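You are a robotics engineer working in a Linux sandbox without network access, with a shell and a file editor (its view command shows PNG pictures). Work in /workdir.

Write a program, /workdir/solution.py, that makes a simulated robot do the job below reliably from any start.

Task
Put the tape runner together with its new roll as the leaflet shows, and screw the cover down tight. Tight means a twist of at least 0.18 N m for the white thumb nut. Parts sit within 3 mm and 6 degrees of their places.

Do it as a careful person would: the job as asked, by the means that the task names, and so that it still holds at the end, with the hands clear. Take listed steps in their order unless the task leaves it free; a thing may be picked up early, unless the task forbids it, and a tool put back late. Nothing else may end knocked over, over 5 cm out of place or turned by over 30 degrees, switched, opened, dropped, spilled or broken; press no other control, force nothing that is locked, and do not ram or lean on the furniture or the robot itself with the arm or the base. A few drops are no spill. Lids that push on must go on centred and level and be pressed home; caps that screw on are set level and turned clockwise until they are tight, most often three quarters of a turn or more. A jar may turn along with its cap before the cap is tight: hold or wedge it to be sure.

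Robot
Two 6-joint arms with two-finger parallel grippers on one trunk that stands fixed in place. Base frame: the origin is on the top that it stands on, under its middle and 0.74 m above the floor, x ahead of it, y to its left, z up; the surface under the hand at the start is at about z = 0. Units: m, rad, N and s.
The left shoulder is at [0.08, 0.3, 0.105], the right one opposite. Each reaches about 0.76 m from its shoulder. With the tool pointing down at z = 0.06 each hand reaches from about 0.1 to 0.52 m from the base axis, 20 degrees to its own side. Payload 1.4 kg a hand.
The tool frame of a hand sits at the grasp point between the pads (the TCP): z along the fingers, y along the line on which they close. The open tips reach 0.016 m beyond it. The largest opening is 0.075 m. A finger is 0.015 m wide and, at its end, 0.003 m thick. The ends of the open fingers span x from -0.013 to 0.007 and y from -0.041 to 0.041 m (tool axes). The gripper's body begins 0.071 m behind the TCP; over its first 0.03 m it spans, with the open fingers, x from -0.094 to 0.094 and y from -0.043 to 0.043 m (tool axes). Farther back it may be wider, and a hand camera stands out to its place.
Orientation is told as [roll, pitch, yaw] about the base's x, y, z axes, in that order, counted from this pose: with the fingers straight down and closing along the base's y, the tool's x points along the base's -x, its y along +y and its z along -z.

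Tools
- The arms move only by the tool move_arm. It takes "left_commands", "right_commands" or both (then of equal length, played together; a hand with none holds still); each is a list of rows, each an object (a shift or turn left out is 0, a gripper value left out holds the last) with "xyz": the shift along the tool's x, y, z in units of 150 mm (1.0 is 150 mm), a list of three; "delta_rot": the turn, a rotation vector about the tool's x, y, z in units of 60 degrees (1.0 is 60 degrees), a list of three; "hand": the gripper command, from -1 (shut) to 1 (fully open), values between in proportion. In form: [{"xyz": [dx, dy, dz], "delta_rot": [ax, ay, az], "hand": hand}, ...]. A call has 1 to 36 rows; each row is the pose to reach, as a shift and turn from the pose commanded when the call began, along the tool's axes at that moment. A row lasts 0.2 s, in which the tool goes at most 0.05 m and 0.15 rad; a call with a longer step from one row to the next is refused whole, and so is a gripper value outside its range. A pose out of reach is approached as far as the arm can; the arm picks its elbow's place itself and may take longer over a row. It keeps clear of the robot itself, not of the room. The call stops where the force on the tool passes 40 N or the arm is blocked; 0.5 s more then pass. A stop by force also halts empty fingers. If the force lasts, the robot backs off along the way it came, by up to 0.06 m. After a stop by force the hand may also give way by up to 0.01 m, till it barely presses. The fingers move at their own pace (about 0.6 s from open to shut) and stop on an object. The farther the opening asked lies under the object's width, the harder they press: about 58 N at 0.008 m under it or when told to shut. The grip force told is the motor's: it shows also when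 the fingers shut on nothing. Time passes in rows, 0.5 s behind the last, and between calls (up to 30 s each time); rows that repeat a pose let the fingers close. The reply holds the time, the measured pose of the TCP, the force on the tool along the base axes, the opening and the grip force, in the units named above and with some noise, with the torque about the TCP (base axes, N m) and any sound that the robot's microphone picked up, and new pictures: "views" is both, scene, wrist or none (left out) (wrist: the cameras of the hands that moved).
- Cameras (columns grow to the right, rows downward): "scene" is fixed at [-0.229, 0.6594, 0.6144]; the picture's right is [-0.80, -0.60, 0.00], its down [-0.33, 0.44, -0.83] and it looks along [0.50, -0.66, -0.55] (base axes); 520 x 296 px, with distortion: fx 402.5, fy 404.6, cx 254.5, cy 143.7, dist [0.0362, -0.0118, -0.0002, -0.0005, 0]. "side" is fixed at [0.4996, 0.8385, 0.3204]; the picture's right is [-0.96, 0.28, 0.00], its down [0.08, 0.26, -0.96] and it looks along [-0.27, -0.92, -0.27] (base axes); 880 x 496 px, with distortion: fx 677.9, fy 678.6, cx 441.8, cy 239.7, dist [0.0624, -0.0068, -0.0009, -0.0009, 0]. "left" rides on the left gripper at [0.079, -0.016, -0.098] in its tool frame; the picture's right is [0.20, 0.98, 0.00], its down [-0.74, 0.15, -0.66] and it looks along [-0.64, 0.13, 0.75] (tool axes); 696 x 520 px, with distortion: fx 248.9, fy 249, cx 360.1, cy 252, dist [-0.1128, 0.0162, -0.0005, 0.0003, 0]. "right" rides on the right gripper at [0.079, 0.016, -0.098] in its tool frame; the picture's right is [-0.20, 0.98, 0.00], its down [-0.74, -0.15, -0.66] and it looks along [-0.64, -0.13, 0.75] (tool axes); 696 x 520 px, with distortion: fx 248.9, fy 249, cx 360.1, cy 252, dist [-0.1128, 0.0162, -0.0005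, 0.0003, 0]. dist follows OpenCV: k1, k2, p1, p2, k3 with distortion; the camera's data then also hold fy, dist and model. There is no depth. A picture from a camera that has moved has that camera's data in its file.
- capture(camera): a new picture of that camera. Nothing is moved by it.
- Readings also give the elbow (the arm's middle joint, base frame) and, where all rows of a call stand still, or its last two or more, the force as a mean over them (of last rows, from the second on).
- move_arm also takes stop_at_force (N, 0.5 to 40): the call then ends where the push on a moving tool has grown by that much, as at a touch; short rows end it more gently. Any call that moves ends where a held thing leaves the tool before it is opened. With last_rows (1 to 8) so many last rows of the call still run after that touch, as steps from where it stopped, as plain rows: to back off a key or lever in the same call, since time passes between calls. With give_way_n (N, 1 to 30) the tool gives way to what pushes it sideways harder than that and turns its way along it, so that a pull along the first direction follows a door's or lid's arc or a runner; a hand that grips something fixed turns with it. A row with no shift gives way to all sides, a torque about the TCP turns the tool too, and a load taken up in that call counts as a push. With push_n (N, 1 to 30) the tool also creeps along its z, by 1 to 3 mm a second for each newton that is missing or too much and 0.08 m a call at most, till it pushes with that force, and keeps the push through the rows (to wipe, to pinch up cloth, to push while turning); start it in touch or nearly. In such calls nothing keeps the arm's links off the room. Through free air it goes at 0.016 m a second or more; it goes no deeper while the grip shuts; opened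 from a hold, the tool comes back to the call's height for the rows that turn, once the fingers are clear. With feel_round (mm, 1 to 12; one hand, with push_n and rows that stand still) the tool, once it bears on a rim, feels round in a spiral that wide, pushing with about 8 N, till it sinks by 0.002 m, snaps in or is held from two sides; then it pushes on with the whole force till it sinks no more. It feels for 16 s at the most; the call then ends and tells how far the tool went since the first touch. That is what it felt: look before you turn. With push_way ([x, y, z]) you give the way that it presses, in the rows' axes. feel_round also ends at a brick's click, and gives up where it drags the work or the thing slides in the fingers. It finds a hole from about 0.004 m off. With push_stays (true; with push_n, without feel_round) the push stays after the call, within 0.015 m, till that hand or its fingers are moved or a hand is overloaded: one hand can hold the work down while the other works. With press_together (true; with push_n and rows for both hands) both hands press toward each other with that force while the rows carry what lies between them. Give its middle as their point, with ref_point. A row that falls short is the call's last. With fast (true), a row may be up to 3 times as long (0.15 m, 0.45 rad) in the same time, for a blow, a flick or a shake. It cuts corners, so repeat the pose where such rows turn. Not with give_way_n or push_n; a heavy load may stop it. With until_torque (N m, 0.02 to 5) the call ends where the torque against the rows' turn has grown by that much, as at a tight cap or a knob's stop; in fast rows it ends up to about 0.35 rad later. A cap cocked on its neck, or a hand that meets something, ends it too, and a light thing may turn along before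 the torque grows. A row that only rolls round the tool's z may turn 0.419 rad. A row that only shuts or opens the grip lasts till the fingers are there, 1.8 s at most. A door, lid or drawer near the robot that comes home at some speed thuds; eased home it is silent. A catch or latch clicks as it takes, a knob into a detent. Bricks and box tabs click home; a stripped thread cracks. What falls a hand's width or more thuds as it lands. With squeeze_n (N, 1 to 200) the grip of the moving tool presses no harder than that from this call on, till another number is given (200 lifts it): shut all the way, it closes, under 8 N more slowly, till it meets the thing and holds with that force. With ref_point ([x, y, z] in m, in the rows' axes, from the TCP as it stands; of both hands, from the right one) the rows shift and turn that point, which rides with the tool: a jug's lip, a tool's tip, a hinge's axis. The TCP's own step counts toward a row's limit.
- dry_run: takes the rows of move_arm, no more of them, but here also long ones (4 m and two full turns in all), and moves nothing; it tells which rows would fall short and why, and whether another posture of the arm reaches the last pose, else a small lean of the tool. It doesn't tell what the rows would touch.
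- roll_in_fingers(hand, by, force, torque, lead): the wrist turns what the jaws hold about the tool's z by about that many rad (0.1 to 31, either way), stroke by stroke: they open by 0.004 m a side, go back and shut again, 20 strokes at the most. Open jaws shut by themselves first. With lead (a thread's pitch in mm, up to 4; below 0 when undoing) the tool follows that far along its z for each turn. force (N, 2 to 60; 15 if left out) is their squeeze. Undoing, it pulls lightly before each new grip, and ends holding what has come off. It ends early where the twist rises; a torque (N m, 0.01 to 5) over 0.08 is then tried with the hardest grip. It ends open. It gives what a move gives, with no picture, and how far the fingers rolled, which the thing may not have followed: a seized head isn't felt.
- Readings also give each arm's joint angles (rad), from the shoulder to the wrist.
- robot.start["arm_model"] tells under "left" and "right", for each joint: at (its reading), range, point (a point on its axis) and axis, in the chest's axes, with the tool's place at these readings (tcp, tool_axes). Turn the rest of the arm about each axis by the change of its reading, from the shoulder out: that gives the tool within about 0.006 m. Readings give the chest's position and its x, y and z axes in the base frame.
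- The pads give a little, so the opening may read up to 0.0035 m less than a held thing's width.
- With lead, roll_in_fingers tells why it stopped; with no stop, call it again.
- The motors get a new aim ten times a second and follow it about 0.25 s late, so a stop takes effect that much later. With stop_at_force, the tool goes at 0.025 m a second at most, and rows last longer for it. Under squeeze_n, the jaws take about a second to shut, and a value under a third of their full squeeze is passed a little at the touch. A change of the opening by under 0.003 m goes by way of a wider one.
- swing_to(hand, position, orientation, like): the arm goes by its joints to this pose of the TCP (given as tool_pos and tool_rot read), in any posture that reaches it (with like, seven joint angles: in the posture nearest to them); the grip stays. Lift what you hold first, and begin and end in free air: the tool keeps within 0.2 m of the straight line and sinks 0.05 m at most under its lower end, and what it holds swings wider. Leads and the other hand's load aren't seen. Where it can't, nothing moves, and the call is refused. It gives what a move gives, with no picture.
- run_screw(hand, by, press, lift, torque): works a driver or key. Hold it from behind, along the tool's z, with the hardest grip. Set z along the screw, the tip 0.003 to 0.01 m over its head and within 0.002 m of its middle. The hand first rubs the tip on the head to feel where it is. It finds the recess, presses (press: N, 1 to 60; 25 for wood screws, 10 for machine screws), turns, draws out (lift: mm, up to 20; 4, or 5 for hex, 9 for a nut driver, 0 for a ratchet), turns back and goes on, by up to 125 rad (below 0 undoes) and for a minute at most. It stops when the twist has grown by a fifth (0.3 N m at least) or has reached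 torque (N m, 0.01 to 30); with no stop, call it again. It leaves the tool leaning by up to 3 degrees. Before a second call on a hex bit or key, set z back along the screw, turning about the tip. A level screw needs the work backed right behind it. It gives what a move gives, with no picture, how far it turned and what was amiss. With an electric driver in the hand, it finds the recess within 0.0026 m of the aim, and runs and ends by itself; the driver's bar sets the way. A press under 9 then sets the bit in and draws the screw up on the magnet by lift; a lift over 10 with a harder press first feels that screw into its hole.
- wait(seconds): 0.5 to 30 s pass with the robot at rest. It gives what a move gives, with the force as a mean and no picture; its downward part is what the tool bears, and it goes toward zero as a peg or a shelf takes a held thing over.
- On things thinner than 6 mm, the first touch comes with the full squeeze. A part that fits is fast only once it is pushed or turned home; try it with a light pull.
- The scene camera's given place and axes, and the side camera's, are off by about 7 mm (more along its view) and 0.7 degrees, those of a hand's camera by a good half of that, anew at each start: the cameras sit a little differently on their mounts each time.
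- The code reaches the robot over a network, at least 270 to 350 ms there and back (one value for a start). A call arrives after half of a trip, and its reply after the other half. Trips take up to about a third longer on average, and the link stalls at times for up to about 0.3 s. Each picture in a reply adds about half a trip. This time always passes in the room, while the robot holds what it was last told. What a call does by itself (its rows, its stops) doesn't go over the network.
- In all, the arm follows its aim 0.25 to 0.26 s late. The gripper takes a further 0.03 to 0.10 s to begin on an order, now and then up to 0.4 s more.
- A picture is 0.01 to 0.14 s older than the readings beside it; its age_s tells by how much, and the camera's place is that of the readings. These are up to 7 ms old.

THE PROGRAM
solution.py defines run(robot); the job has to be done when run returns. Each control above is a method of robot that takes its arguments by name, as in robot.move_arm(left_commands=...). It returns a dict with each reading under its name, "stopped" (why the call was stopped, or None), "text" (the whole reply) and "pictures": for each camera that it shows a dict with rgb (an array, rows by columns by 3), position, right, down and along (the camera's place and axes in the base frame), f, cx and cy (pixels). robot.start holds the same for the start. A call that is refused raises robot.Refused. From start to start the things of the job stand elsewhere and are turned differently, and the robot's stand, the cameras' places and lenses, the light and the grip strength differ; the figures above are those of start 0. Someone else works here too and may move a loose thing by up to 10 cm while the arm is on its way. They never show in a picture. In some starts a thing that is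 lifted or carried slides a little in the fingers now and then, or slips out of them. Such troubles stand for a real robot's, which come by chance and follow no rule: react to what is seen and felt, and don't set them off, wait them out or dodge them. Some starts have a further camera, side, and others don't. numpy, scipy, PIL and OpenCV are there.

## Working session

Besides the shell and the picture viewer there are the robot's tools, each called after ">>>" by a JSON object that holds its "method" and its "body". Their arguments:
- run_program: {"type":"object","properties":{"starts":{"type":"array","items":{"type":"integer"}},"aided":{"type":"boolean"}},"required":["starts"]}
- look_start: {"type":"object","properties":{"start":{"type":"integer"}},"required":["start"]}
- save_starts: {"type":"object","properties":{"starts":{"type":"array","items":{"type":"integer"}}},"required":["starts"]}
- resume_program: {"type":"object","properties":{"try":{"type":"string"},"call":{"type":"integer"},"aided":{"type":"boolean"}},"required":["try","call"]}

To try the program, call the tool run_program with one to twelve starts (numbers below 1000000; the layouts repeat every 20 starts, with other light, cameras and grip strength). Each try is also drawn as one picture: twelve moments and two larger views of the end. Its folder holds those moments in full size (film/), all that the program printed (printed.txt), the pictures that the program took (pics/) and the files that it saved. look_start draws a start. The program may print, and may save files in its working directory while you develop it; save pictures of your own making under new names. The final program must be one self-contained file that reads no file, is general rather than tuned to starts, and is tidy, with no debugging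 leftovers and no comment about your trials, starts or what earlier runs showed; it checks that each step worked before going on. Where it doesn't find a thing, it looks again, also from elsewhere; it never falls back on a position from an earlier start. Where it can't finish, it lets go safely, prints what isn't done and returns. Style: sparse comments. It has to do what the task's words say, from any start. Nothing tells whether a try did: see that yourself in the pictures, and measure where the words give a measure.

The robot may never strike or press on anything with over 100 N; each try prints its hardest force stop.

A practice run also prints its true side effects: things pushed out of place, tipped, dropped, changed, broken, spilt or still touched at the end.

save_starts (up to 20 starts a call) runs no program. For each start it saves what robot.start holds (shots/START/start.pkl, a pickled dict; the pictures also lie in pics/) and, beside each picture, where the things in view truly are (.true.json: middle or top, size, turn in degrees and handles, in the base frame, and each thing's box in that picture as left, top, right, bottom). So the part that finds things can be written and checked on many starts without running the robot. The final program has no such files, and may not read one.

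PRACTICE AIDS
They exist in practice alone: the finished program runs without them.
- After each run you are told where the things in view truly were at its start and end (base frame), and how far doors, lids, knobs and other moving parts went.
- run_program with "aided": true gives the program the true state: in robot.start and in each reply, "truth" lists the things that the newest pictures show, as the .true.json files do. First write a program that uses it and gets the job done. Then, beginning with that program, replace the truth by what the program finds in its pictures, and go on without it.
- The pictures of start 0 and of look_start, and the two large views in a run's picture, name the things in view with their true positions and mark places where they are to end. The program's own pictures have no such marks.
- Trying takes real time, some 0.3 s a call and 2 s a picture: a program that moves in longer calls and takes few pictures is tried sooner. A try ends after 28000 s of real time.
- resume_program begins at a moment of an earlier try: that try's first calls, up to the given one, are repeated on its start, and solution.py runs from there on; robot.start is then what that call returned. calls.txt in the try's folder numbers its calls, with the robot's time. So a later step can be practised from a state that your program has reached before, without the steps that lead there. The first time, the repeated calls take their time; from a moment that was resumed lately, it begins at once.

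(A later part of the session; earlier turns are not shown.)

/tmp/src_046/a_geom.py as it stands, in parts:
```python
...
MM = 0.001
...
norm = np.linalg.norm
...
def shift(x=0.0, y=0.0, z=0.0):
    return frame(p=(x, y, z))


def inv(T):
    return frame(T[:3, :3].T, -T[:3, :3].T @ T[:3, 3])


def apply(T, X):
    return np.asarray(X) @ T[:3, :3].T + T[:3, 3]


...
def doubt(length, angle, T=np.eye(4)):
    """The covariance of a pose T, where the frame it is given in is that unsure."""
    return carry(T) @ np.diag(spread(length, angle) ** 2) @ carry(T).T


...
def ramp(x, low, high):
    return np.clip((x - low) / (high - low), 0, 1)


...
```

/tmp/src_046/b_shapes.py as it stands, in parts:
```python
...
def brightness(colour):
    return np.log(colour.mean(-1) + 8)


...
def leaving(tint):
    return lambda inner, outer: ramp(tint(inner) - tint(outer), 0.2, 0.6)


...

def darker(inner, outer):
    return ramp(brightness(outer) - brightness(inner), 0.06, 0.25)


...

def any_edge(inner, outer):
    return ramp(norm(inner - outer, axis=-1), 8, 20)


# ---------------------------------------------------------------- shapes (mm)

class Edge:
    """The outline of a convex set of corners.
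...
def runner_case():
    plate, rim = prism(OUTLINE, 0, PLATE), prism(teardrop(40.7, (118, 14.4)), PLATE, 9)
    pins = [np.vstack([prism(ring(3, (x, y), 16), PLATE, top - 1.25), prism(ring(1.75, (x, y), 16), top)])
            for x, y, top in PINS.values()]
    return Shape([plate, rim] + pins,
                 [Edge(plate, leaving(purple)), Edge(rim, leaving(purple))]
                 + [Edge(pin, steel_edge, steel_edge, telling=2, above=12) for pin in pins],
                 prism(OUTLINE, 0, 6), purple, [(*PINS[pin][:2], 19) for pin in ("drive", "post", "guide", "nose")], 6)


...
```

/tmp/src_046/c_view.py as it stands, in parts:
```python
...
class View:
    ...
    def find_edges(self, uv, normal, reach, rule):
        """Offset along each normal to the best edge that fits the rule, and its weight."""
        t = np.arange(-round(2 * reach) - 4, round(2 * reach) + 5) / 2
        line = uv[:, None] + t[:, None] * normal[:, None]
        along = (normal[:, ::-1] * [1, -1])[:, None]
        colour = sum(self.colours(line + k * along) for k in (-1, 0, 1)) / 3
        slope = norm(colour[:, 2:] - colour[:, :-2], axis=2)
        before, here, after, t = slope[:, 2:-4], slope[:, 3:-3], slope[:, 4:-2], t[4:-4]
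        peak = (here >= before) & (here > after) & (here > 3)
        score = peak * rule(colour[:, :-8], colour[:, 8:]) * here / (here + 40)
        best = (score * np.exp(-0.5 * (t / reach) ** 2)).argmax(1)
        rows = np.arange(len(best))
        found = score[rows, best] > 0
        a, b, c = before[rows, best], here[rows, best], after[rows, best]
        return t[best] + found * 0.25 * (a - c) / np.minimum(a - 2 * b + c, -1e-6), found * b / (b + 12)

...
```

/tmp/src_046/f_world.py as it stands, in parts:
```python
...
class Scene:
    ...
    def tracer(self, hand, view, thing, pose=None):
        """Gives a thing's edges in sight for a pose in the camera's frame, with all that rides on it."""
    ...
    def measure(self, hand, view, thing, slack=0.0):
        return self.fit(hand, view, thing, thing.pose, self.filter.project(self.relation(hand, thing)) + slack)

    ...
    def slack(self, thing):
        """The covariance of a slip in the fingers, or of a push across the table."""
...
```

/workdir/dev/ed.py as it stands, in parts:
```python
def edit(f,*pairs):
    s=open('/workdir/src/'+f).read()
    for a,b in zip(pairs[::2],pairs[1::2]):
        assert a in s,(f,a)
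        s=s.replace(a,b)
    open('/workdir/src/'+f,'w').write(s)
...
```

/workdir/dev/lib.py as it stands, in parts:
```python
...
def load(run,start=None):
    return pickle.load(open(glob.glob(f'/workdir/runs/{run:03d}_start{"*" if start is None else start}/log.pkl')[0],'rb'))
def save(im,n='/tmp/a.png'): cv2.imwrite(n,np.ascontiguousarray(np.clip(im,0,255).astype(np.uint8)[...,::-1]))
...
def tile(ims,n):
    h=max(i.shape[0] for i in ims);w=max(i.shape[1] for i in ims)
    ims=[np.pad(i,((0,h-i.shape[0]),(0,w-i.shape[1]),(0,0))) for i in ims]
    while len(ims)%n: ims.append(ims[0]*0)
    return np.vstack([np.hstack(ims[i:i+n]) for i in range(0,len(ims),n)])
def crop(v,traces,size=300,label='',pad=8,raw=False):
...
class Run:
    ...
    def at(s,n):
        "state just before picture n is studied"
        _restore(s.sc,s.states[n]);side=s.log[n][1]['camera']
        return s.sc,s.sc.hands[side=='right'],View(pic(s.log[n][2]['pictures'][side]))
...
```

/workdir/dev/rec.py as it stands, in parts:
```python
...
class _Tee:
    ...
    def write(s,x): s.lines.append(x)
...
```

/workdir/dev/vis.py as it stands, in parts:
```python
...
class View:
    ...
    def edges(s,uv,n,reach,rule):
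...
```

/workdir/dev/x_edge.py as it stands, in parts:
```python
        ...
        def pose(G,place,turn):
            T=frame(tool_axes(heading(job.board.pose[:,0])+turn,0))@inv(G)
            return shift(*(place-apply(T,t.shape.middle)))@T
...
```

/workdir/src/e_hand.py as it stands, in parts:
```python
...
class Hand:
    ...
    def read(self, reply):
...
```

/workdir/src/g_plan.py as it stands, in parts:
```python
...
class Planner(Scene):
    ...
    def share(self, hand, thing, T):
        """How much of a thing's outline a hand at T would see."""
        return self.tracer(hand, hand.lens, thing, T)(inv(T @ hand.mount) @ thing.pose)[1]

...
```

```bash
cd /workdir; export OMP_NUM_THREADS=1; python - <<'E'
exec(open('dev/ed.py').read())
edit('b_shapes.py','leaving(purple)','purple_edge',
'''def darker(inner, outer):''','''def purple_edge(inner, outer):
    return leaving(purple)(inner, outer)


def darker(inner, outer):''',
'''def any_edge(inner, outer):
    return ramp(norm(inner - outer, axis=-1), 8, 20)
''','''def any_edge(inner, outer):
    return ramp(norm(inner - outer, axis=-1), 8, 20)


# A dark purple wall stands out from its own shadow by hue, not by brightness.
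CONTRAST = {purple_edge: np.c_[0.3 * np.eye(3), [0, -2.5, 2.5]]}
''')
edit('c_view.py','slope = norm(colour[:, 2:] - colour[:, :-2], axis=2)','slope = norm((colour[:, 2:] - colour[:, :-2]) @ CONTRAST.get(rule, np.eye(3)), axis=2)')
E
cat > dev/t_edges.py <<'E'
import sys
exec(open('/workdir/dev/lib.py').read())
np.set_printoptions(precision=2,suppress=True,linewidth=220)
V={'old':np.eye(3),'k1.5':np.c_[.6*np.eye(3),[0,-1.5,1.5]],'k2.5':np.c_[.3*np.eye(3),[0,-2.5,2.5]],'k3':np.array([[0],[-3.],[3]])}
runs=[(int(d[5:8]),int(d.split('start')[1].split('/')[0])) for d in sorted(glob.glob('runs/04[347]_start*/states.pkl'))]
out=[]
for run,st in runs[int(sys.argv[1])::2]:
    r=Run(run,st);last={}
    for n in sorted(k for k in r.states if isinstance(k,int) and k>9):
        sc,h,v=r.at(n)
        for t in (sc.case,sc.cover):
            if not t.known or t.parent is sc.cover or norm(apply(inv(h.pose@h.mount),t.middle))>.22: continue
            if sc.share(h,t,h.pose)<.55 or n-last.get((t.name,h.side),-99)<14: continue
            last[t.name,h.side]=n;row=dict(run=run,st=st,n=n,t=t.name,side=h.side,grey=v.image[-45:-5,335:385].mean()/v.gain)
            for k,M in V.items():
                CONTRAST[purple_edge]=M
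                f=sc.measure(h,v,t,doubt(2*MM,.01,shift(*-t.shape.middle)))
                row[k]=(f.quality,f.score,f.T,f.grown[0])
            out.append(row)
pickle.dump(out,open(f'/tmp/edges{sys.argv[1]}.pkl','wb'))
E
time (python dev/t_edges.py 0 & python dev/t_edges.py 1; wait)
cat > /tmp/d3.py <<'E'
exec(open('/workdir/dev/lib.py').read())
np.set_printoptions(precision=2,suppress=True,linewidth=220)
R=sum((pickle.load(open(f'/tmp/edges{i}.pkl','rb')) for i in (0,1)),[])
keys=[k for k in R[0] if isinstance(R[0][k],tuple)]
for name in ('case','cover'):
    S=[r for r in R if r['t']==name and max(r[k][0] for k in keys)>.5];print(name,len(S))
    for k in keys:
        q=np.array([r[k][0] for r in S]);sc=np.array([r[k][1] for r in S])
        d=np.array([[(apply(r[k][2],p)-apply(r['old'][2],p))@r['old'][2][:3,:3] for p in (np.array([0,0,.04]),np.array([.125,0,.026]))] for r in S if r['old'][0]>.9])*1000
        print(' ',k,'q pct',np.percentile(q,[2,5,10,25,50]),'score',sc.mean().round(3),'grown',np.mean([r[k][3] for r in S]).round(2),'d mean',d.mean(0).ravel(),'sd',d.std(0).ravel())
S=sorted([r for r in R if r['t']=='case' and max(r[k][0] for k in keys)>.5],key=lambda r:min(r[k][0] for k in keys))[:25]
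for r in S: print(r['run'],r['st'],r['n'],r['side'],round(r['grey']),np.array([r[k][0] for k in keys]))
E
python /tmp/d3.py
```

```text
case 251
  old q pct [0.63 0.73 0.82 0.93 0.97] score 0.694 grown -0.01 d mean [0. 0. 0. 0. 0. 0.] sd [0. 0. 0. 0. 0. 0.]
  k1.5 q pct [0.72 0.77 0.87 0.96 0.98] score 0.717 grown -0.02 d mean [-0.   -0.01 -0.01 -0.01 -0.01 -0.11] sd [0.08 0.09 0.11 0.08 0.11 0.15]
  k2.5 q pct [0.66 0.77 0.85 0.94 0.96] score 0.697 grown -0.04 d mean [-0.06  0.   -0.06 -0.08 -0.03 -0.26] sd [0.26 0.27 0.26 0.27 0.29 0.35]
  k3 q pct [0.7  0.77 0.84 0.93 0.96] score 0.696 grown -0.05 d mean [-0.07 -0.   -0.07 -0.1  -0.04 -0.29] sd [0.31 0.32 0.28 0.31 0.33 0.38]
cover 320
  old q pct [0.75 0.84 0.89 0.95 0.97] score 0.733 grown 0.01 d mean [0. 0. 0. 0. 0. 0.] sd [0. 0. 0. 0. 0. 0.]
  k1.5 q pct [0.73 0.86 0.9  0.97 0.99] score 0.757 grown 0.01 d mean [ 0.03 -0.   -0.    0.03  0.04  0.02] sd [0.06 0.06 0.11 0.06 0.13 0.22]
  k2.5 q pct [0.71 0.85 0.89 0.96 0.98] score 0.76 grown 0.01 d mean [ 0.04 -0.   -0.05  0.05  0.04  0.  ] sd [0.1  0.09 0.16 0.11 0.18 0.29]
  k3 q pct [0.71 0.85 0.89 0.96 0.98] score 0.755 grown 0.01 d mean [ 0.05 -0.   -0.08  0.06  0.04  0.  ] sd [0.12 0.12 0.18 0.12 0.21 0.31]
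43 94 10 right 38 [0.8  0.81 0.48 0.5 ]
43 94 57 left 74 [0.53 0.5  0.54 0.62]
44 312 55 right 35 [0.82 0.59 0.51 0.51]
44 334 10 left 41 [0.54 0.84 0.82 0.8 ]
44 305 53 left 55 [0.57 0.61 0.61 0.62]
44 316 176 right 31 [0.58 0.98 0.98 0.98]
43 302 54 left 53 [0.79 0.61 0.65 0.64]
47 250 187 right 30 [0.61 0.8  0.75 0.78]
43 308 168 right 38 [0.63 0.98 0.98 0.98]
47 250 216 right 30 [0.71 0.63 0.84 0.84]
47 250 201 right 36 [0.63 0.84 0.77 0.8 ]
44 314 10 left 39 [0.63 0.74 0.73 0.75]
44 310 163 right 37 [0.94 0.88 0.66 0.74]
47 250 159 right 33 [0.68 0.78 0.81 0.82]
47 250 173 right 30 [0.69 0.72 0.74 0.76]
47 250 244 right 28 [0.7  0.72 0.81 0.8 ]
44 310 132 right 37 [0.93 0.91 0.78 0.7 ]
44 334 214 right 73 [0.75 0.75 0.75 0.71]
47 250 139 right 30 [0.73 0.85 0.85 0.84]
43 308 10 left 34 [0.74 0.87 0.96 0.94]
47 250 230 right 31 [0.74 0.76 0.78 0.81]
43 300 148 right 36 [0.74 0.75 0.75 0.75]
43 305 49 left 57 [0.77 0.75 0.79 0.8 ]
44 317 165 right 41 [0.86 0.86 0.77 0.75]
44 313 137 right 32 [0.91 0.88 0.85 0.76]
real	2m21.756s
user	4m5.168s
sys	0m0.879s
```

```bash
cd /workdir; export OMP_NUM_THREADS=1; cat > /tmp/d2.py <<'E'
exec(open('/workdir/dev/lib.py').read())
V={'old':np.eye(3),'k1.5':np.c_[.6*np.eye(3),[0,-1.5,1.5]],'k2':np.c_[.5*np.eye(3),[0,-2,2]]}
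ims=[]
for run,st,ns in ((47,250,(159,173)),(44,312,(55,)),(44,305,(53,)),(43,302,(54,))):
  r=Run(run,st)
  for n in ns:
    sc,h,v=r.at(n);t=sc.case
    for k,M in V.items():
        CONTRAST[purple_edge]=M
        f=sc.measure(h,v,t);tr=sc.tracer(h,v,t)(f.T)[0]
        im=crop(v,tr,620,'',8)[110:510].copy();cv2.putText(im,f'{st} {n} {k} q{f.quality:.2f}',(5,15),0,.5,(255,255,255));ims.append(im)
save(tile(ims,3))
E
python /tmp/d2.py
```

```text
(no output)
```

View /tmp/a.png

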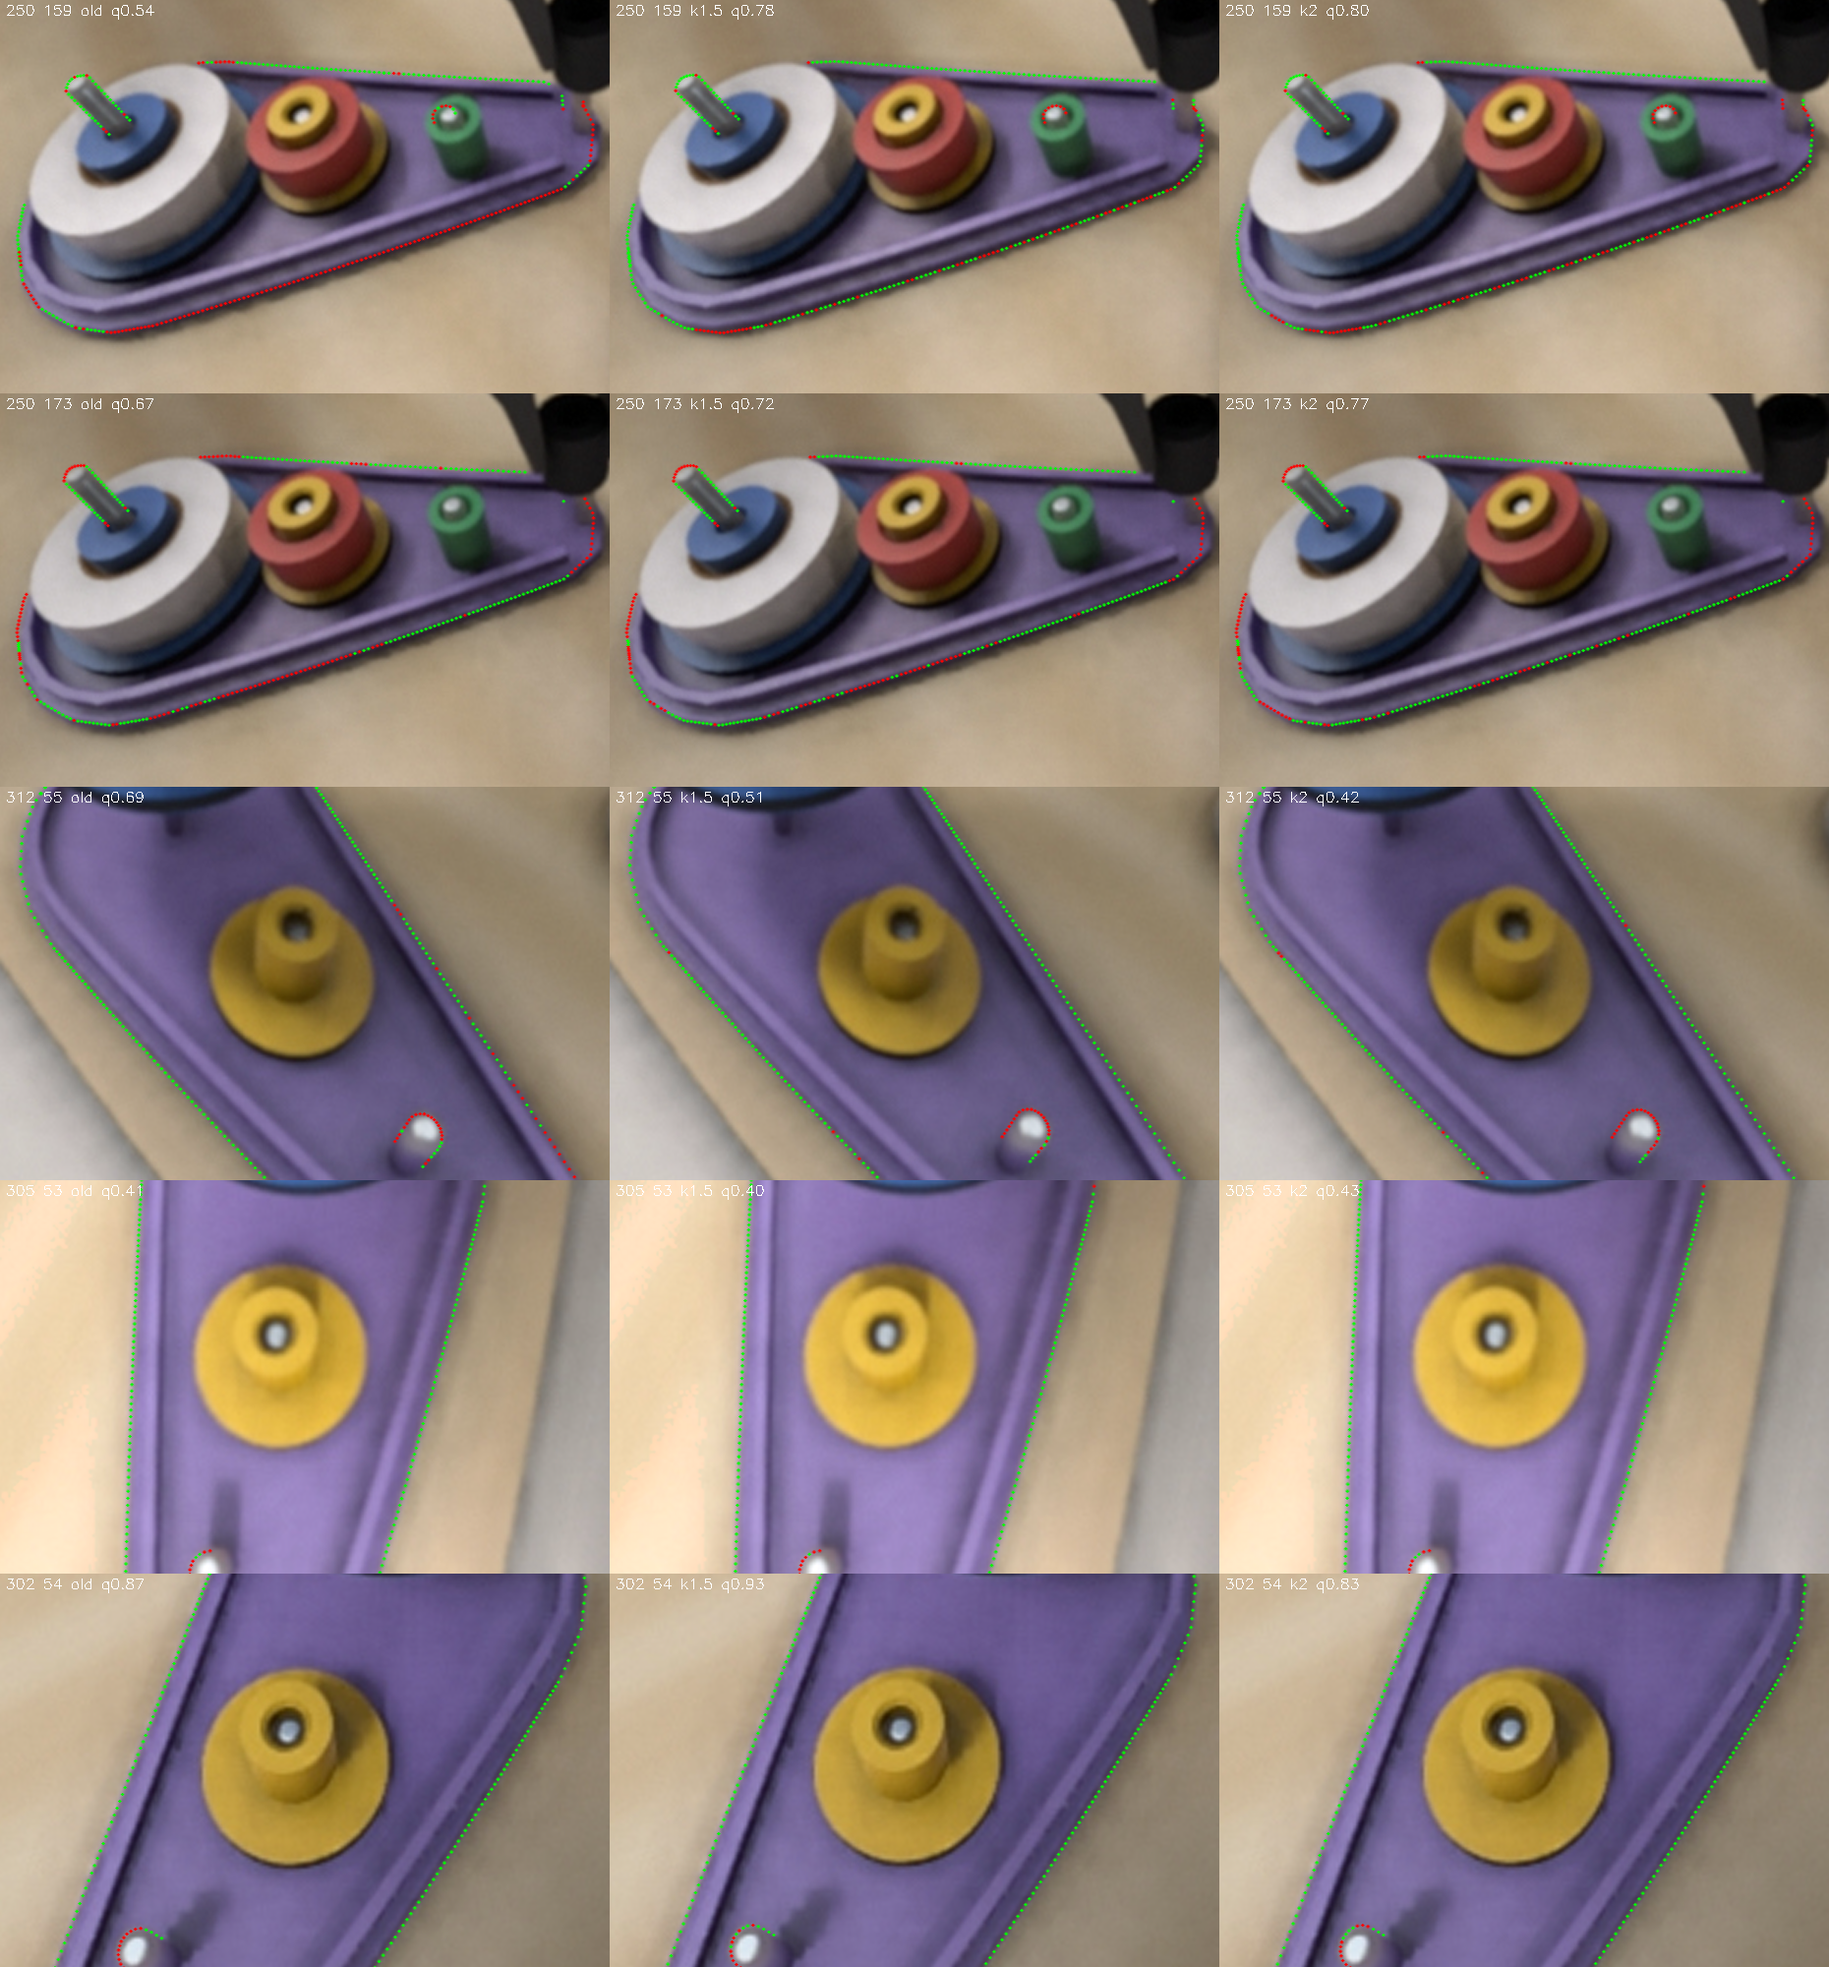

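```bash
cd /workdir; export OMP_NUM_THREADS=1; python - <<'E'
s=open('dev/t_edges.py').read()
i=s.index("V={");j=s.index("\n",i)
s=s[:i]+"K=np.c_[.55*np.eye(3),[0,-1.7,1.7]];V={'old':(np.eye(3),0),'k':(K,0),'k+.1':(K,.1),'k+.2':(K,.2)}"+s[j:]
s=s.replace("for k,M in V.items():","for k,(M,slop) in V.items():\n                for e in sc.case.shape.edges[2:]: e.slop=slop*MM").replace("for t in (sc.case,sc.cover):","for t in (sc.case,):").replace("<14","<7")
open('dev/t_edges.py','w').write(s)
E
sed -i "s/for name in ('case','cover')/for name in ('case',)/" /tmp/d3.py; time (python dev/t_edges.py 0 & python dev/t_edges.py 1; wait); python /tmp/d3.py
cat > /tmp/d2.py <<'E'
exec(open('/workdir/dev/lib.py').read())
np.set_printoptions(precision=1,suppress=True,linewidth=200)
CONTRAST[purple_edge]=np.c_[.55*np.eye(3),[0,-1.7,1.7]]
r=Run(47,250)
for slop in (0,.1):
 for n in (159,161,165,173,187,201):
    sc,h,v=r.at(n);t=sc.case
    for e in t.shape.edges[2:]: e.slop=slop*MM
    d=lambda f:(inv(t.pose)@h.pose@h.mount@f.T@[.125,0,.026,1])[:3]*1000-[125,0,26]
    f=sc.measure(h,v,t);w=sc.measure(h,v,t,sc.slack(t))
    print(slop,n,'q%.2f'%f.quality,d(f),'wider q%.2f'%w.quality,d(w))
E
python /tmp/d2.py
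```

```text
case 393
  old q pct [0.63 0.74 0.83 0.94 0.97] score 0.697 grown -0.01 d mean [0. 0. 0. 0. 0. 0.] sd [0. 0. 0. 0. 0. 0.]
  k q pct [0.7  0.8  0.87 0.96 0.98] score 0.717 grown -0.03 d mean [-0.01 -0.   -0.02 -0.02 -0.02 -0.14] sd [0.1  0.12 0.13 0.11 0.13 0.19]
  k+.1 q pct [0.76 0.84 0.92 0.96 0.98] score 0.728 grown -0.02 d mean [-0.01  0.   -0.02 -0.03 -0.02 -0.16] sd [0.12 0.12 0.13 0.12 0.14 0.21]
  k+.2 q pct [0.78 0.85 0.93 0.96 0.98] score 0.733 grown -0.02 d mean [-0.01  0.01 -0.03 -0.02 -0.01 -0.17] sd [0.13 0.14 0.13 0.13 0.15 0.22]
44 305 62 left 53 [0.68 0.42 0.49 0.42]
43 94 57 left 74 [0.53 0.52 0.75 0.94]
44 312 55 right 35 [0.82 0.53 0.62 0.78]
44 334 10 left 41 [0.54 0.84 0.96 0.96]
44 305 53 left 55 [0.57 0.61 0.73 0.7 ]
44 316 176 right 31 [0.58 0.98 0.98 0.98]
47 250 191 right 27 [0.59 0.81 0.81 0.81]
43 302 54 left 53 [0.79 0.62 0.92 1.  ]
43 308 168 right 38 [0.63 0.98 0.98 0.98]
47 250 199 right 32 [0.63 0.78 0.79 0.77]
47 250 175 right 29 [0.63 0.78 0.79 0.79]
44 314 10 left 39 [0.63 0.74 0.89 0.96]
47 250 183 right 31 [0.64 0.82 0.81 0.71]
47 250 167 right 29 [0.66 0.85 0.85 0.85]
47 250 230 right 31 [0.74 0.67 0.66 0.72]
47 250 149 right 30 [0.66 0.84 0.84 0.84]
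44 335 105 right 26 [0.69 0.68 0.92 0.97]
47 250 159 right 33 [0.68 0.77 0.78 0.78]
47 250 222 right 31 [0.71 0.77 0.75 0.69]
47 250 206 right 30 [0.78 0.71 0.7  0.78]
44 312 63 right 39 [0.9  0.7  0.77 0.87]
43 306 161 right 42 [0.72 0.84 0.84 0.85]
47 250 246 right 29 [0.73 0.78 0.78 0.79]
47 250 214 right 28 [0.73 0.74 0.73 0.79]
47 250 139 right 30 [0.73 0.88 0.88 0.88]
0 159 q0.78 [-1.3  0.5  1.4] wider q0.62 [-2.5  1.2  0.8]
0 161 q0.59 [-0.7 -0.6 -0.4] wider q0.79 [ 0.8 -1.8  0.5]
0 165 q0.72 [ 0.4  0.2 -0. ] wider q0.69 [ 1.9 -0.4  0.1]
0 173 q0.75 [ 0.1  0.3 -0.3] wider q0.70 [ 0.4  0.5 -0.4]
0 187 q0.61 [-0.6 -0.6 -1. ] wider q0.82 [ 1.4 -1.9 -0. ]
0 201 q0.70 [-0.4  0.3 -0.1] wider q0.69 [ 1.8 -0.8  0.9]
0.1 159 q0.77 [-1.4  0.5  1.4] wider q0.77 [-1.5  0.5  1.4]
0.1 161 q0.58 [-0.8 -0.5 -0.5] wider q0.81 [ 0.5 -1.7  0.4]
0.1 165 q0.74 [ 0.4  0.2 -0. ] wider q0.69 [ 2.  -0.4  0.1]
0.1 173 q0.75 [ 0.1  0.3 -0.2] wider q0.58 [ 1.2  0.3 -0.2]
0.1 187 q0.60 [-0.6 -0.6 -1. ] wider q0.83 [ 1.3 -1.8 -0. ]
0.1 201 q0.68 [-0.4  0.3 -0.1] wider q0.66 [ 1.6 -0.5  0.6]
real	1m51.693s
user	3m24.932s
sys	0m0.712s
```

```bash
cd /workdir && wc -l src/*.py && awk 'length>120 {print FILENAME": "FNR}' src/*.py; grep -n "CONTRAST" -n src/*.py; diff -r /tmp/src_046 src | head -200
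```

```text
   232 src/a_geom.py
   260 src/b_shapes.py
   236 src/c_view.py
    94 src/d_filter.py
   212 src/e_hand.py
   320 src/f_world.py
   310 src/g_plan.py
   213 src/h_skills.py
   331 src/i_job.py
    11 src/z_run.py
  2219 total
src/g_plan.py: 156
src/b_shapes.py:120:CONTRAST = {purple_edge: np.c_[0.3 * np.eye(3), [0, -2.5, 2.5]]}
src/c_view.py:59:        slope = norm((colour[:, 2:] - colour[:, :-2]) @ CONTRAST.get(rule, np.eye(3)), axis=2)
diff -r /tmp/src_046/b_shapes.py src/b_shapes.py
75a76,79
> def purple_edge(inner, outer):
>     return leaving(purple)(inner, outer)
> 
> 
114a119,122
> # A dark purple wall stands out from its own shadow by hue, not by brightness.
> CONTRAST = {purple_edge: np.c_[0.3 * np.eye(3), [0, -2.5, 2.5]]}
> 
> 
231c239
<                  [Edge(plate, leaving(purple)), Edge(rim, leaving(purple))]
---
>                  [Edge(plate, purple_edge), Edge(rim, purple_edge)]
243c251
<                  [Edge(walls, leaving(purple)), Edge(lid, leaving(purple)),
---
>                  [Edge(walls, purple_edge), Edge(lid, purple_edge),
diff -r /tmp/src_046/c_view.py src/c_view.py
59c59
<         slope = norm(colour[:, 2:] - colour[:, :-2], axis=2)
---
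>         slope = norm((colour[:, 2:] - colour[:, :-2]) @ CONTRAST.get(rule, np.eye(3)), axis=2)
diff -r /tmp/src_046/e_hand.py src/e_hand.py
6c6
< PARK = (0.22, 0.34, 15, 0)
---
> PARK = (0.22, 0.325, 10, 0)
diff -r /tmp/src_046/g_plan.py src/g_plan.py
105c105
<         worst, margin = 0.0, hand.load is None
---
>         worst, margin = 0.0, 0 if hand.load else self.margin / MARGIN
142c142,143
<         found = {}
---
>         # What lies close beside something is approached off centre.
>         asides, found = np.array((0, 4.5, -4.5, 8, -8) if tilt(T) > 60 * DEG else (0,)) * MM, {}
149c150,153
<                     cost = self.access(hand, obstacles, cloud, T @ G, 0.025)
---
>                     for aside in asides:
>                         cost = self.access(hand, obstacles, cloud, T @ G @ shift(y=aside), 0.025)
>                         if cost < np.inf:
>                             break
151,152c155,156
<                             and obstacles.gap(apply(T @ G @ shift(z=-HOVER), cloud)) > 3 * MM):
<                         cost += abs(pitch) / 30 + back / (5 * MM) + abs((T @ G)[2, 1]) + 2 * np.sqrt(grip)
---
>                             and obstacles.gap(apply(T @ G @ shift(0, aside, -HOVER), cloud)) > 3 * MM):
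>                         cost += abs(pitch) / 30 + (back + abs(aside)) / (5 * MM) + abs((T @ G)[2, 1]) + 2 * np.sqrt(grip)
154c158
<                         found[key] = min(found.get(key, (np.inf,)), (cost, G), key=first)
---
>                         found[key] = min(found.get(key, (np.inf,)), (cost, G @ shift(y=aside)), key=first)
diff -r /tmp/src_046/i_job.py src/i_job.py
270c270
<         return self.fitted > 0 or self.case.parent is None and self.siting(self.case.pose) < 2
---
>         return self.fitted + self.fittings > 0 or self.case.parent is None and self.siting(self.case.pose) < 2
```

```bash
cd /workdir && cat src/b_shapes.py
```

```text
# ---------------------------------------------------------------- colours
# A tint tells how much a colour is a thing's own, from 0 to 1. An edge rule
# tells how well the colours inside and outside an edge fit that edge.

def ratios(colour):
    log = np.log(colour + 8)
    return log[..., 0] - log[..., 1], log[..., 2] - log[..., 1]


def purple(colour):
    red, blue = ratios(colour)
    return ramp(blue, 0.08, 0.28) * ramp(red, -0.04, 0.06) * ramp(red - blue, 0.35, 0.15)


def blue(colour):
    red, blue = ratios(colour)
    return ramp(blue - red, 0.15, 0.45) * ramp(red, 0.0, -0.08) * ramp(blue, 0.0, 0.12)


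def yellow(colour):
    red, blue = ratios(colour)
    return ramp(blue, -0.35, -1.0) * ramp(red, 0.65, 0.45) * ramp(red, -0.2, -0.05)


def red(colour):
    red, blue = ratios(colour)
    return ramp(red, 0.35, 0.7) * ramp(red + blue, 0.0, 0.3)


def green(colour):
    red, blue = ratios(colour)
    return ramp(red, -0.08, -0.3) * ramp(blue, 0.0, -0.12)


def wood(colour):
    red, blue = ratios(colour)
    return ramp(red - blue, 0.12, 0.3) * ramp(blue, -0.75, -0.55) * ramp(blue, 0.0, -0.08)


def brown(colour):
    red, blue = ratios(colour)
    return ramp(red - blue, 0.35, 0.6) * ramp(red, 0.12, 0.25) * ramp(blue, -0.12, -0.25)


def pale(colour):
    red, blue = ratios(colour)
    return ramp(np.abs(red - blue), 0.3, 0.15) * ramp(np.abs(blue), 0.25, 0.12)


def black(colour):
    return ramp(colour.max(-1), 110, 70) * pale(colour + 30)


def brightness(colour):
    return np.log(colour.mean(-1) + 8)


def pierced_white(image):
    """Dark spots with a pale ring all round them."""
    circle = cv2.circle(np.zeros((7, 7), np.uint8), (3, 3), 3, 1)
    light = brightness(image).astype(np.float32)
    paleness = cv2.blur(pale(image).astype(np.float32), (7, 7))
    return paleness * ramp(cv2.erode(light, circle) - light, 0.0, 0.35)


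def leaving(tint):
    return lambda inner, outer: ramp(tint(inner) - tint(outer), 0.2, 0.6)


def entering(tint):
    return lambda inner, outer: ramp(tint(outer) - tint(inner), 0.2, 0.6)


def purple_edge(inner, outer):
    return leaving(purple)(inner, outer)


def darker(inner, outer):
    return ramp(brightness(outer) - brightness(inner), 0.06, 0.25)


def core_edge(inner, outer):
    return darker(inner, outer) * ramp(np.abs(ratios(outer) - np.array(ratios(inner))).max(0), 0.02, 0.1)


def dark_edge(inner, outer):
    return ramp(brightness(outer) - brightness(inner), 0.2, 0.5) * ramp(inner.max(-1), 150, 110)


def yellow_edge(inner, outer):
    (red, blue), beyond = ratios(inner), ratios(outer)[1]
    glaring = ramp(blue, -0.32, -0.45) * ramp(beyond - blue, 0.08, 0.25) * ramp(np.abs(red), 0.3, 0.2)
    return np.maximum(leaving(yellow)(inner, outer), 0.6 * glaring)


def green_edge(inner, outer):
    shaded = dark_edge(inner, outer) * ramp(inner[..., 1] - inner[..., 0], -4, 8)
    return np.maximum(leaving(green)(inner, outer), 0.6 * shaded)


def finger_edge(inner, outer):
    return 1.0 * (inner.max(-1) < 110) * (outer.max(-1) > 1.6 * inner.max(-1))


def white_edge(inner, outer):
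    return pale(inner) * ramp(norm(inner - outer, axis=-1), 8, 20) * ramp(inner.max(-1), 50, 70)


def steel_edge(inner, outer):
    return 1.0 * (purple(inner) <= purple(outer) + 0.1)


def any_edge(inner, outer):
    return ramp(norm(inner - outer, axis=-1), 8, 20)


# A dark purple wall stands out from its own shadow by hue, not by brightness.
CONTRAST = {purple_edge: np.c_[0.3 * np.eye(3), [0, -2.5, 2.5]]}


# ---------------------------------------------------------------- shapes (mm)

class Edge:
    """The outline of a convex set of corners.

    outer is its rule against the background and inner its rule against the thing
    itself. Edges of telling 1 or 2 have to be found, those of 0 only help.
    A flat one with facing 1 or -1 shows only from above or below. A chamfered
    one shifts with the light by its slop.
    """

    def __init__(self, corners, outer=None, inner=None, telling=1, facing=0, above=-1000, slop=0):
        self.corners = np.asarray(corners, float) * MM
        self.outer, self.inner, self.telling = outer, inner, telling
        self.facing, self.above, self.slop = facing, above * MM, slop * MM

    def sample(self, view, T):
        return silhouette(view, T, self.corners)


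class Rim(Edge):
    """The edges of a flat polygon that may reach past the camera."""

    def sample(self, view, T):
        ends = np.roll(self.corners, -1, 0)
        points = [np.linspace(a, b, int(norm(b - a) / 0.004), False)
                  for a, b in zip(self.corners, ends)]
        tangents = [np.tile(unit(p[0] - p[1]), (len(p), 1)) for p in points]
        return np.vstack(points), np.vstack(tangents)


class Shape:
    """A thing's build, z up from its foot. It is sought by its mark, a part of it with that tint.

    A round one lies on its side at the tilt side, and falls back on its foot from the tilt steady.
    """

    def __init__(self, solids, edges, mark, tint, grips=(0, 0, 0), width=0, noise=0.3, reversible=False,
                 side=90, steady=27):
        self.solids = [Solid(corners) for corners in solids]
        self.edges, self.noise, self.reversible = edges, noise, reversible
        self.mark, self.tint, self.groups = mark * MM, tint, max(edge.telling for edge in edges)
        self.grips, self.width = np.atleast_2d(grips) * MM, width * MM
        self.side, self.steady = side * DEG, steady * DEG
        self.corners = np.vstack([solid.corners for solid in self.solids])
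        self.middle = (self.corners.min(0) + self.corners.max(0)) / 2
        self.radius = norm((self.corners - self.middle)[:, :2], axis=1).max()
        self.flip = frame(rot([np.pi, 0, 0]), 2 * self.middle)
        self.round = norm(self.middle[:2]) < MM and self.radius < 0.1
        self.cloud = np.vstack([solid.surface(max(4, self.radius / MM / 12)) for solid in self.solids])


def wheel(radius, hub, steady, tint, rule, disc=4, height=25, bore=3.6):
    plate, boss = cylinder(radius, 0, disc), cylinder(hub, disc, height)
    return Shape([plate, boss],
                 [Edge(cylinder(radius, disc), rule, rule, facing=1),
                  Edge(cylinder(radius, 0), rule, rule, facing=-1),
                  Edge(boss, rule),
                  Edge(cylinder(radius, 0), dark_edge, telling=0),
                  Edge(boss, inner=any_edge, telling=0, above=disc + 3),
                  Edge(cylinder(hub, height), inner=any_edge, telling=0, facing=1),
                  Edge(cylinder(bore, height), inner=darker, telling=2, facing=1, slop=0.6),
                  Edge(cylinder(bore, 0), inner=darker, telling=2, facing=-1, slop=0.6)],
                 cylinder(radius, disc + 3), tint, (0, 0, 17), 2 * hub,
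                 side=90 + np.arctan2(radius - hub, height - disc) / DEG, steady=steady)


def tube(radius, bore, height, tint, rule, grip):
    body = cylinder(radius, 0, height)
    edges = [Edge(body, rule)]
    for level, facing in ((height, 1), (0, -1)):
        edges += [Edge(cylinder(radius, level), inner=any_edge, telling=0, facing=facing),
                  Edge(cylinder(bore, level), inner=darker, telling=0, facing=facing, slop=0.6)]
    return Shape([body], edges, cylinder(radius + 2, height / 2), tint,
                 (0, 0, grip), 2 * radius, reversible=True)


def tape_roll(radius=27, core=14.4, height=15):
    body = cylinder(radius, 0, height)
    edges = [Edge(body, white_edge)]
    for level, facing in ((height, 1), (0, -1)):
        edges += [Edge(cylinder(core, level), inner=core_edge, telling=2, facing=facing),
                  Edge(cylinder(radius, level), inner=any_edge, telling=0, facing=facing)]
    return Shape([body], edges, cylinder(core, height), brown, (0, 0, 10), 2 * radius, reversible=True)


def thumb_nut(radius=13.8, collar=10, step=4, bore=3.4, height=14):
    head, foot = cylinder(radius, step, height), cylinder(collar, 0, step)
    return Shape([head, foot],
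                 [Edge(head, white_edge, slop=0.1),
                  Edge(cylinder(bore, height), inner=darker, telling=2, facing=1),
                  Edge(cylinder(bore, 0), inner=darker, telling=2, facing=-1),
                  Edge(cylinder(collar, 0), white_edge, any_edge, telling=2, facing=-1),
                  Edge(cylinder(radius, height), inner=any_edge, telling=0, facing=1),
                  Edge(cylinder(radius, step), inner=any_edge, telling=0, facing=-1),
                  Edge(foot, white_edge, telling=0)],
                 cylinder(bore, height), pierced_white, (0, 0, 10.5), 2 * radius, steady=35)


def teardrop(radius, *nose):
    a = np.radians(np.linspace(77, 283, 15))
    half = np.array(nose, float)
    return np.vstack([radius * np.c_[np.cos(a), np.sin(a)], half * [1, -1], half[::-1]])


PINS = {"post": (0, 0, 48.5), "drive": (50.5, 0, 26.4),
        "guide": (90.1, -5.05, 26.4), "nose": (125.1, 0, 26.4)}
PLATE = 3.9
OUTLINE = teardrop(43.9, (119.4, 17.4), (128, 11), (130.8, 0))


def runner_case():
    plate, rim = prism(OUTLINE, 0, PLATE), prism(teardrop(40.7, (118, 14.4)), PLATE, 9)
    pins = [np.vstack([prism(ring(3, (x, y), 16), PLATE, top - 1.25), prism(ring(1.75, (x, y), 16), top)])
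            for x, y, top in PINS.values()]
    return Shape([plate, rim] + pins,
                 [Edge(plate, purple_edge), Edge(rim, purple_edge)]
                 + [Edge(pin, steel_edge, steel_edge, telling=2, above=12) for pin in pins],
                 prism(OUTLINE, 0, 6), purple, [(*PINS[pin][:2], 19) for pin in ("drive", "post", "guide", "nose")], 6)


def runner_cover(top=31, front=119.4, side=17.4, bar0=40, bar1=90, bar=7, bar_top=45, hole=3.7, soft=3.0):
    walls = prism(teardrop(43.9, (front, side)), 0, top)
    lid = prism(OUTLINE, top - 3, top)
    ball = [soft * unit(v) for v in box(*[(-1, 0, 1)] * 3)]
    core = box((bar0 + soft, bar1 - soft), (soft - bar, bar - soft), (top + soft, bar_top - soft))
    handle = (core[:, None] + ball).reshape(-1, 3)
    return Shape([walls, lid, handle],
                 [Edge(walls, purple_edge), Edge(lid, purple_edge),
                  Edge(handle, white_edge, entering(purple), telling=2, slop=0.2),
                  Edge(cylinder(hole, top), inner=darker, telling=0, facing=1)],
                 prism(OUTLINE, 0, top), purple, ((bar0 + bar1) / 2, 0, top + 9), 2 * bar)


def project_board():
    outline = [(145, 300), (-145, 300), (-145, -300), (145, -300)]
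    return Shape([prism(outline, 0, 8)], [Rim(prism(outline, level), leaving(wood)) for level in (0, 8)],
                 prism(outline, 8), wood, noise=0.6)
```

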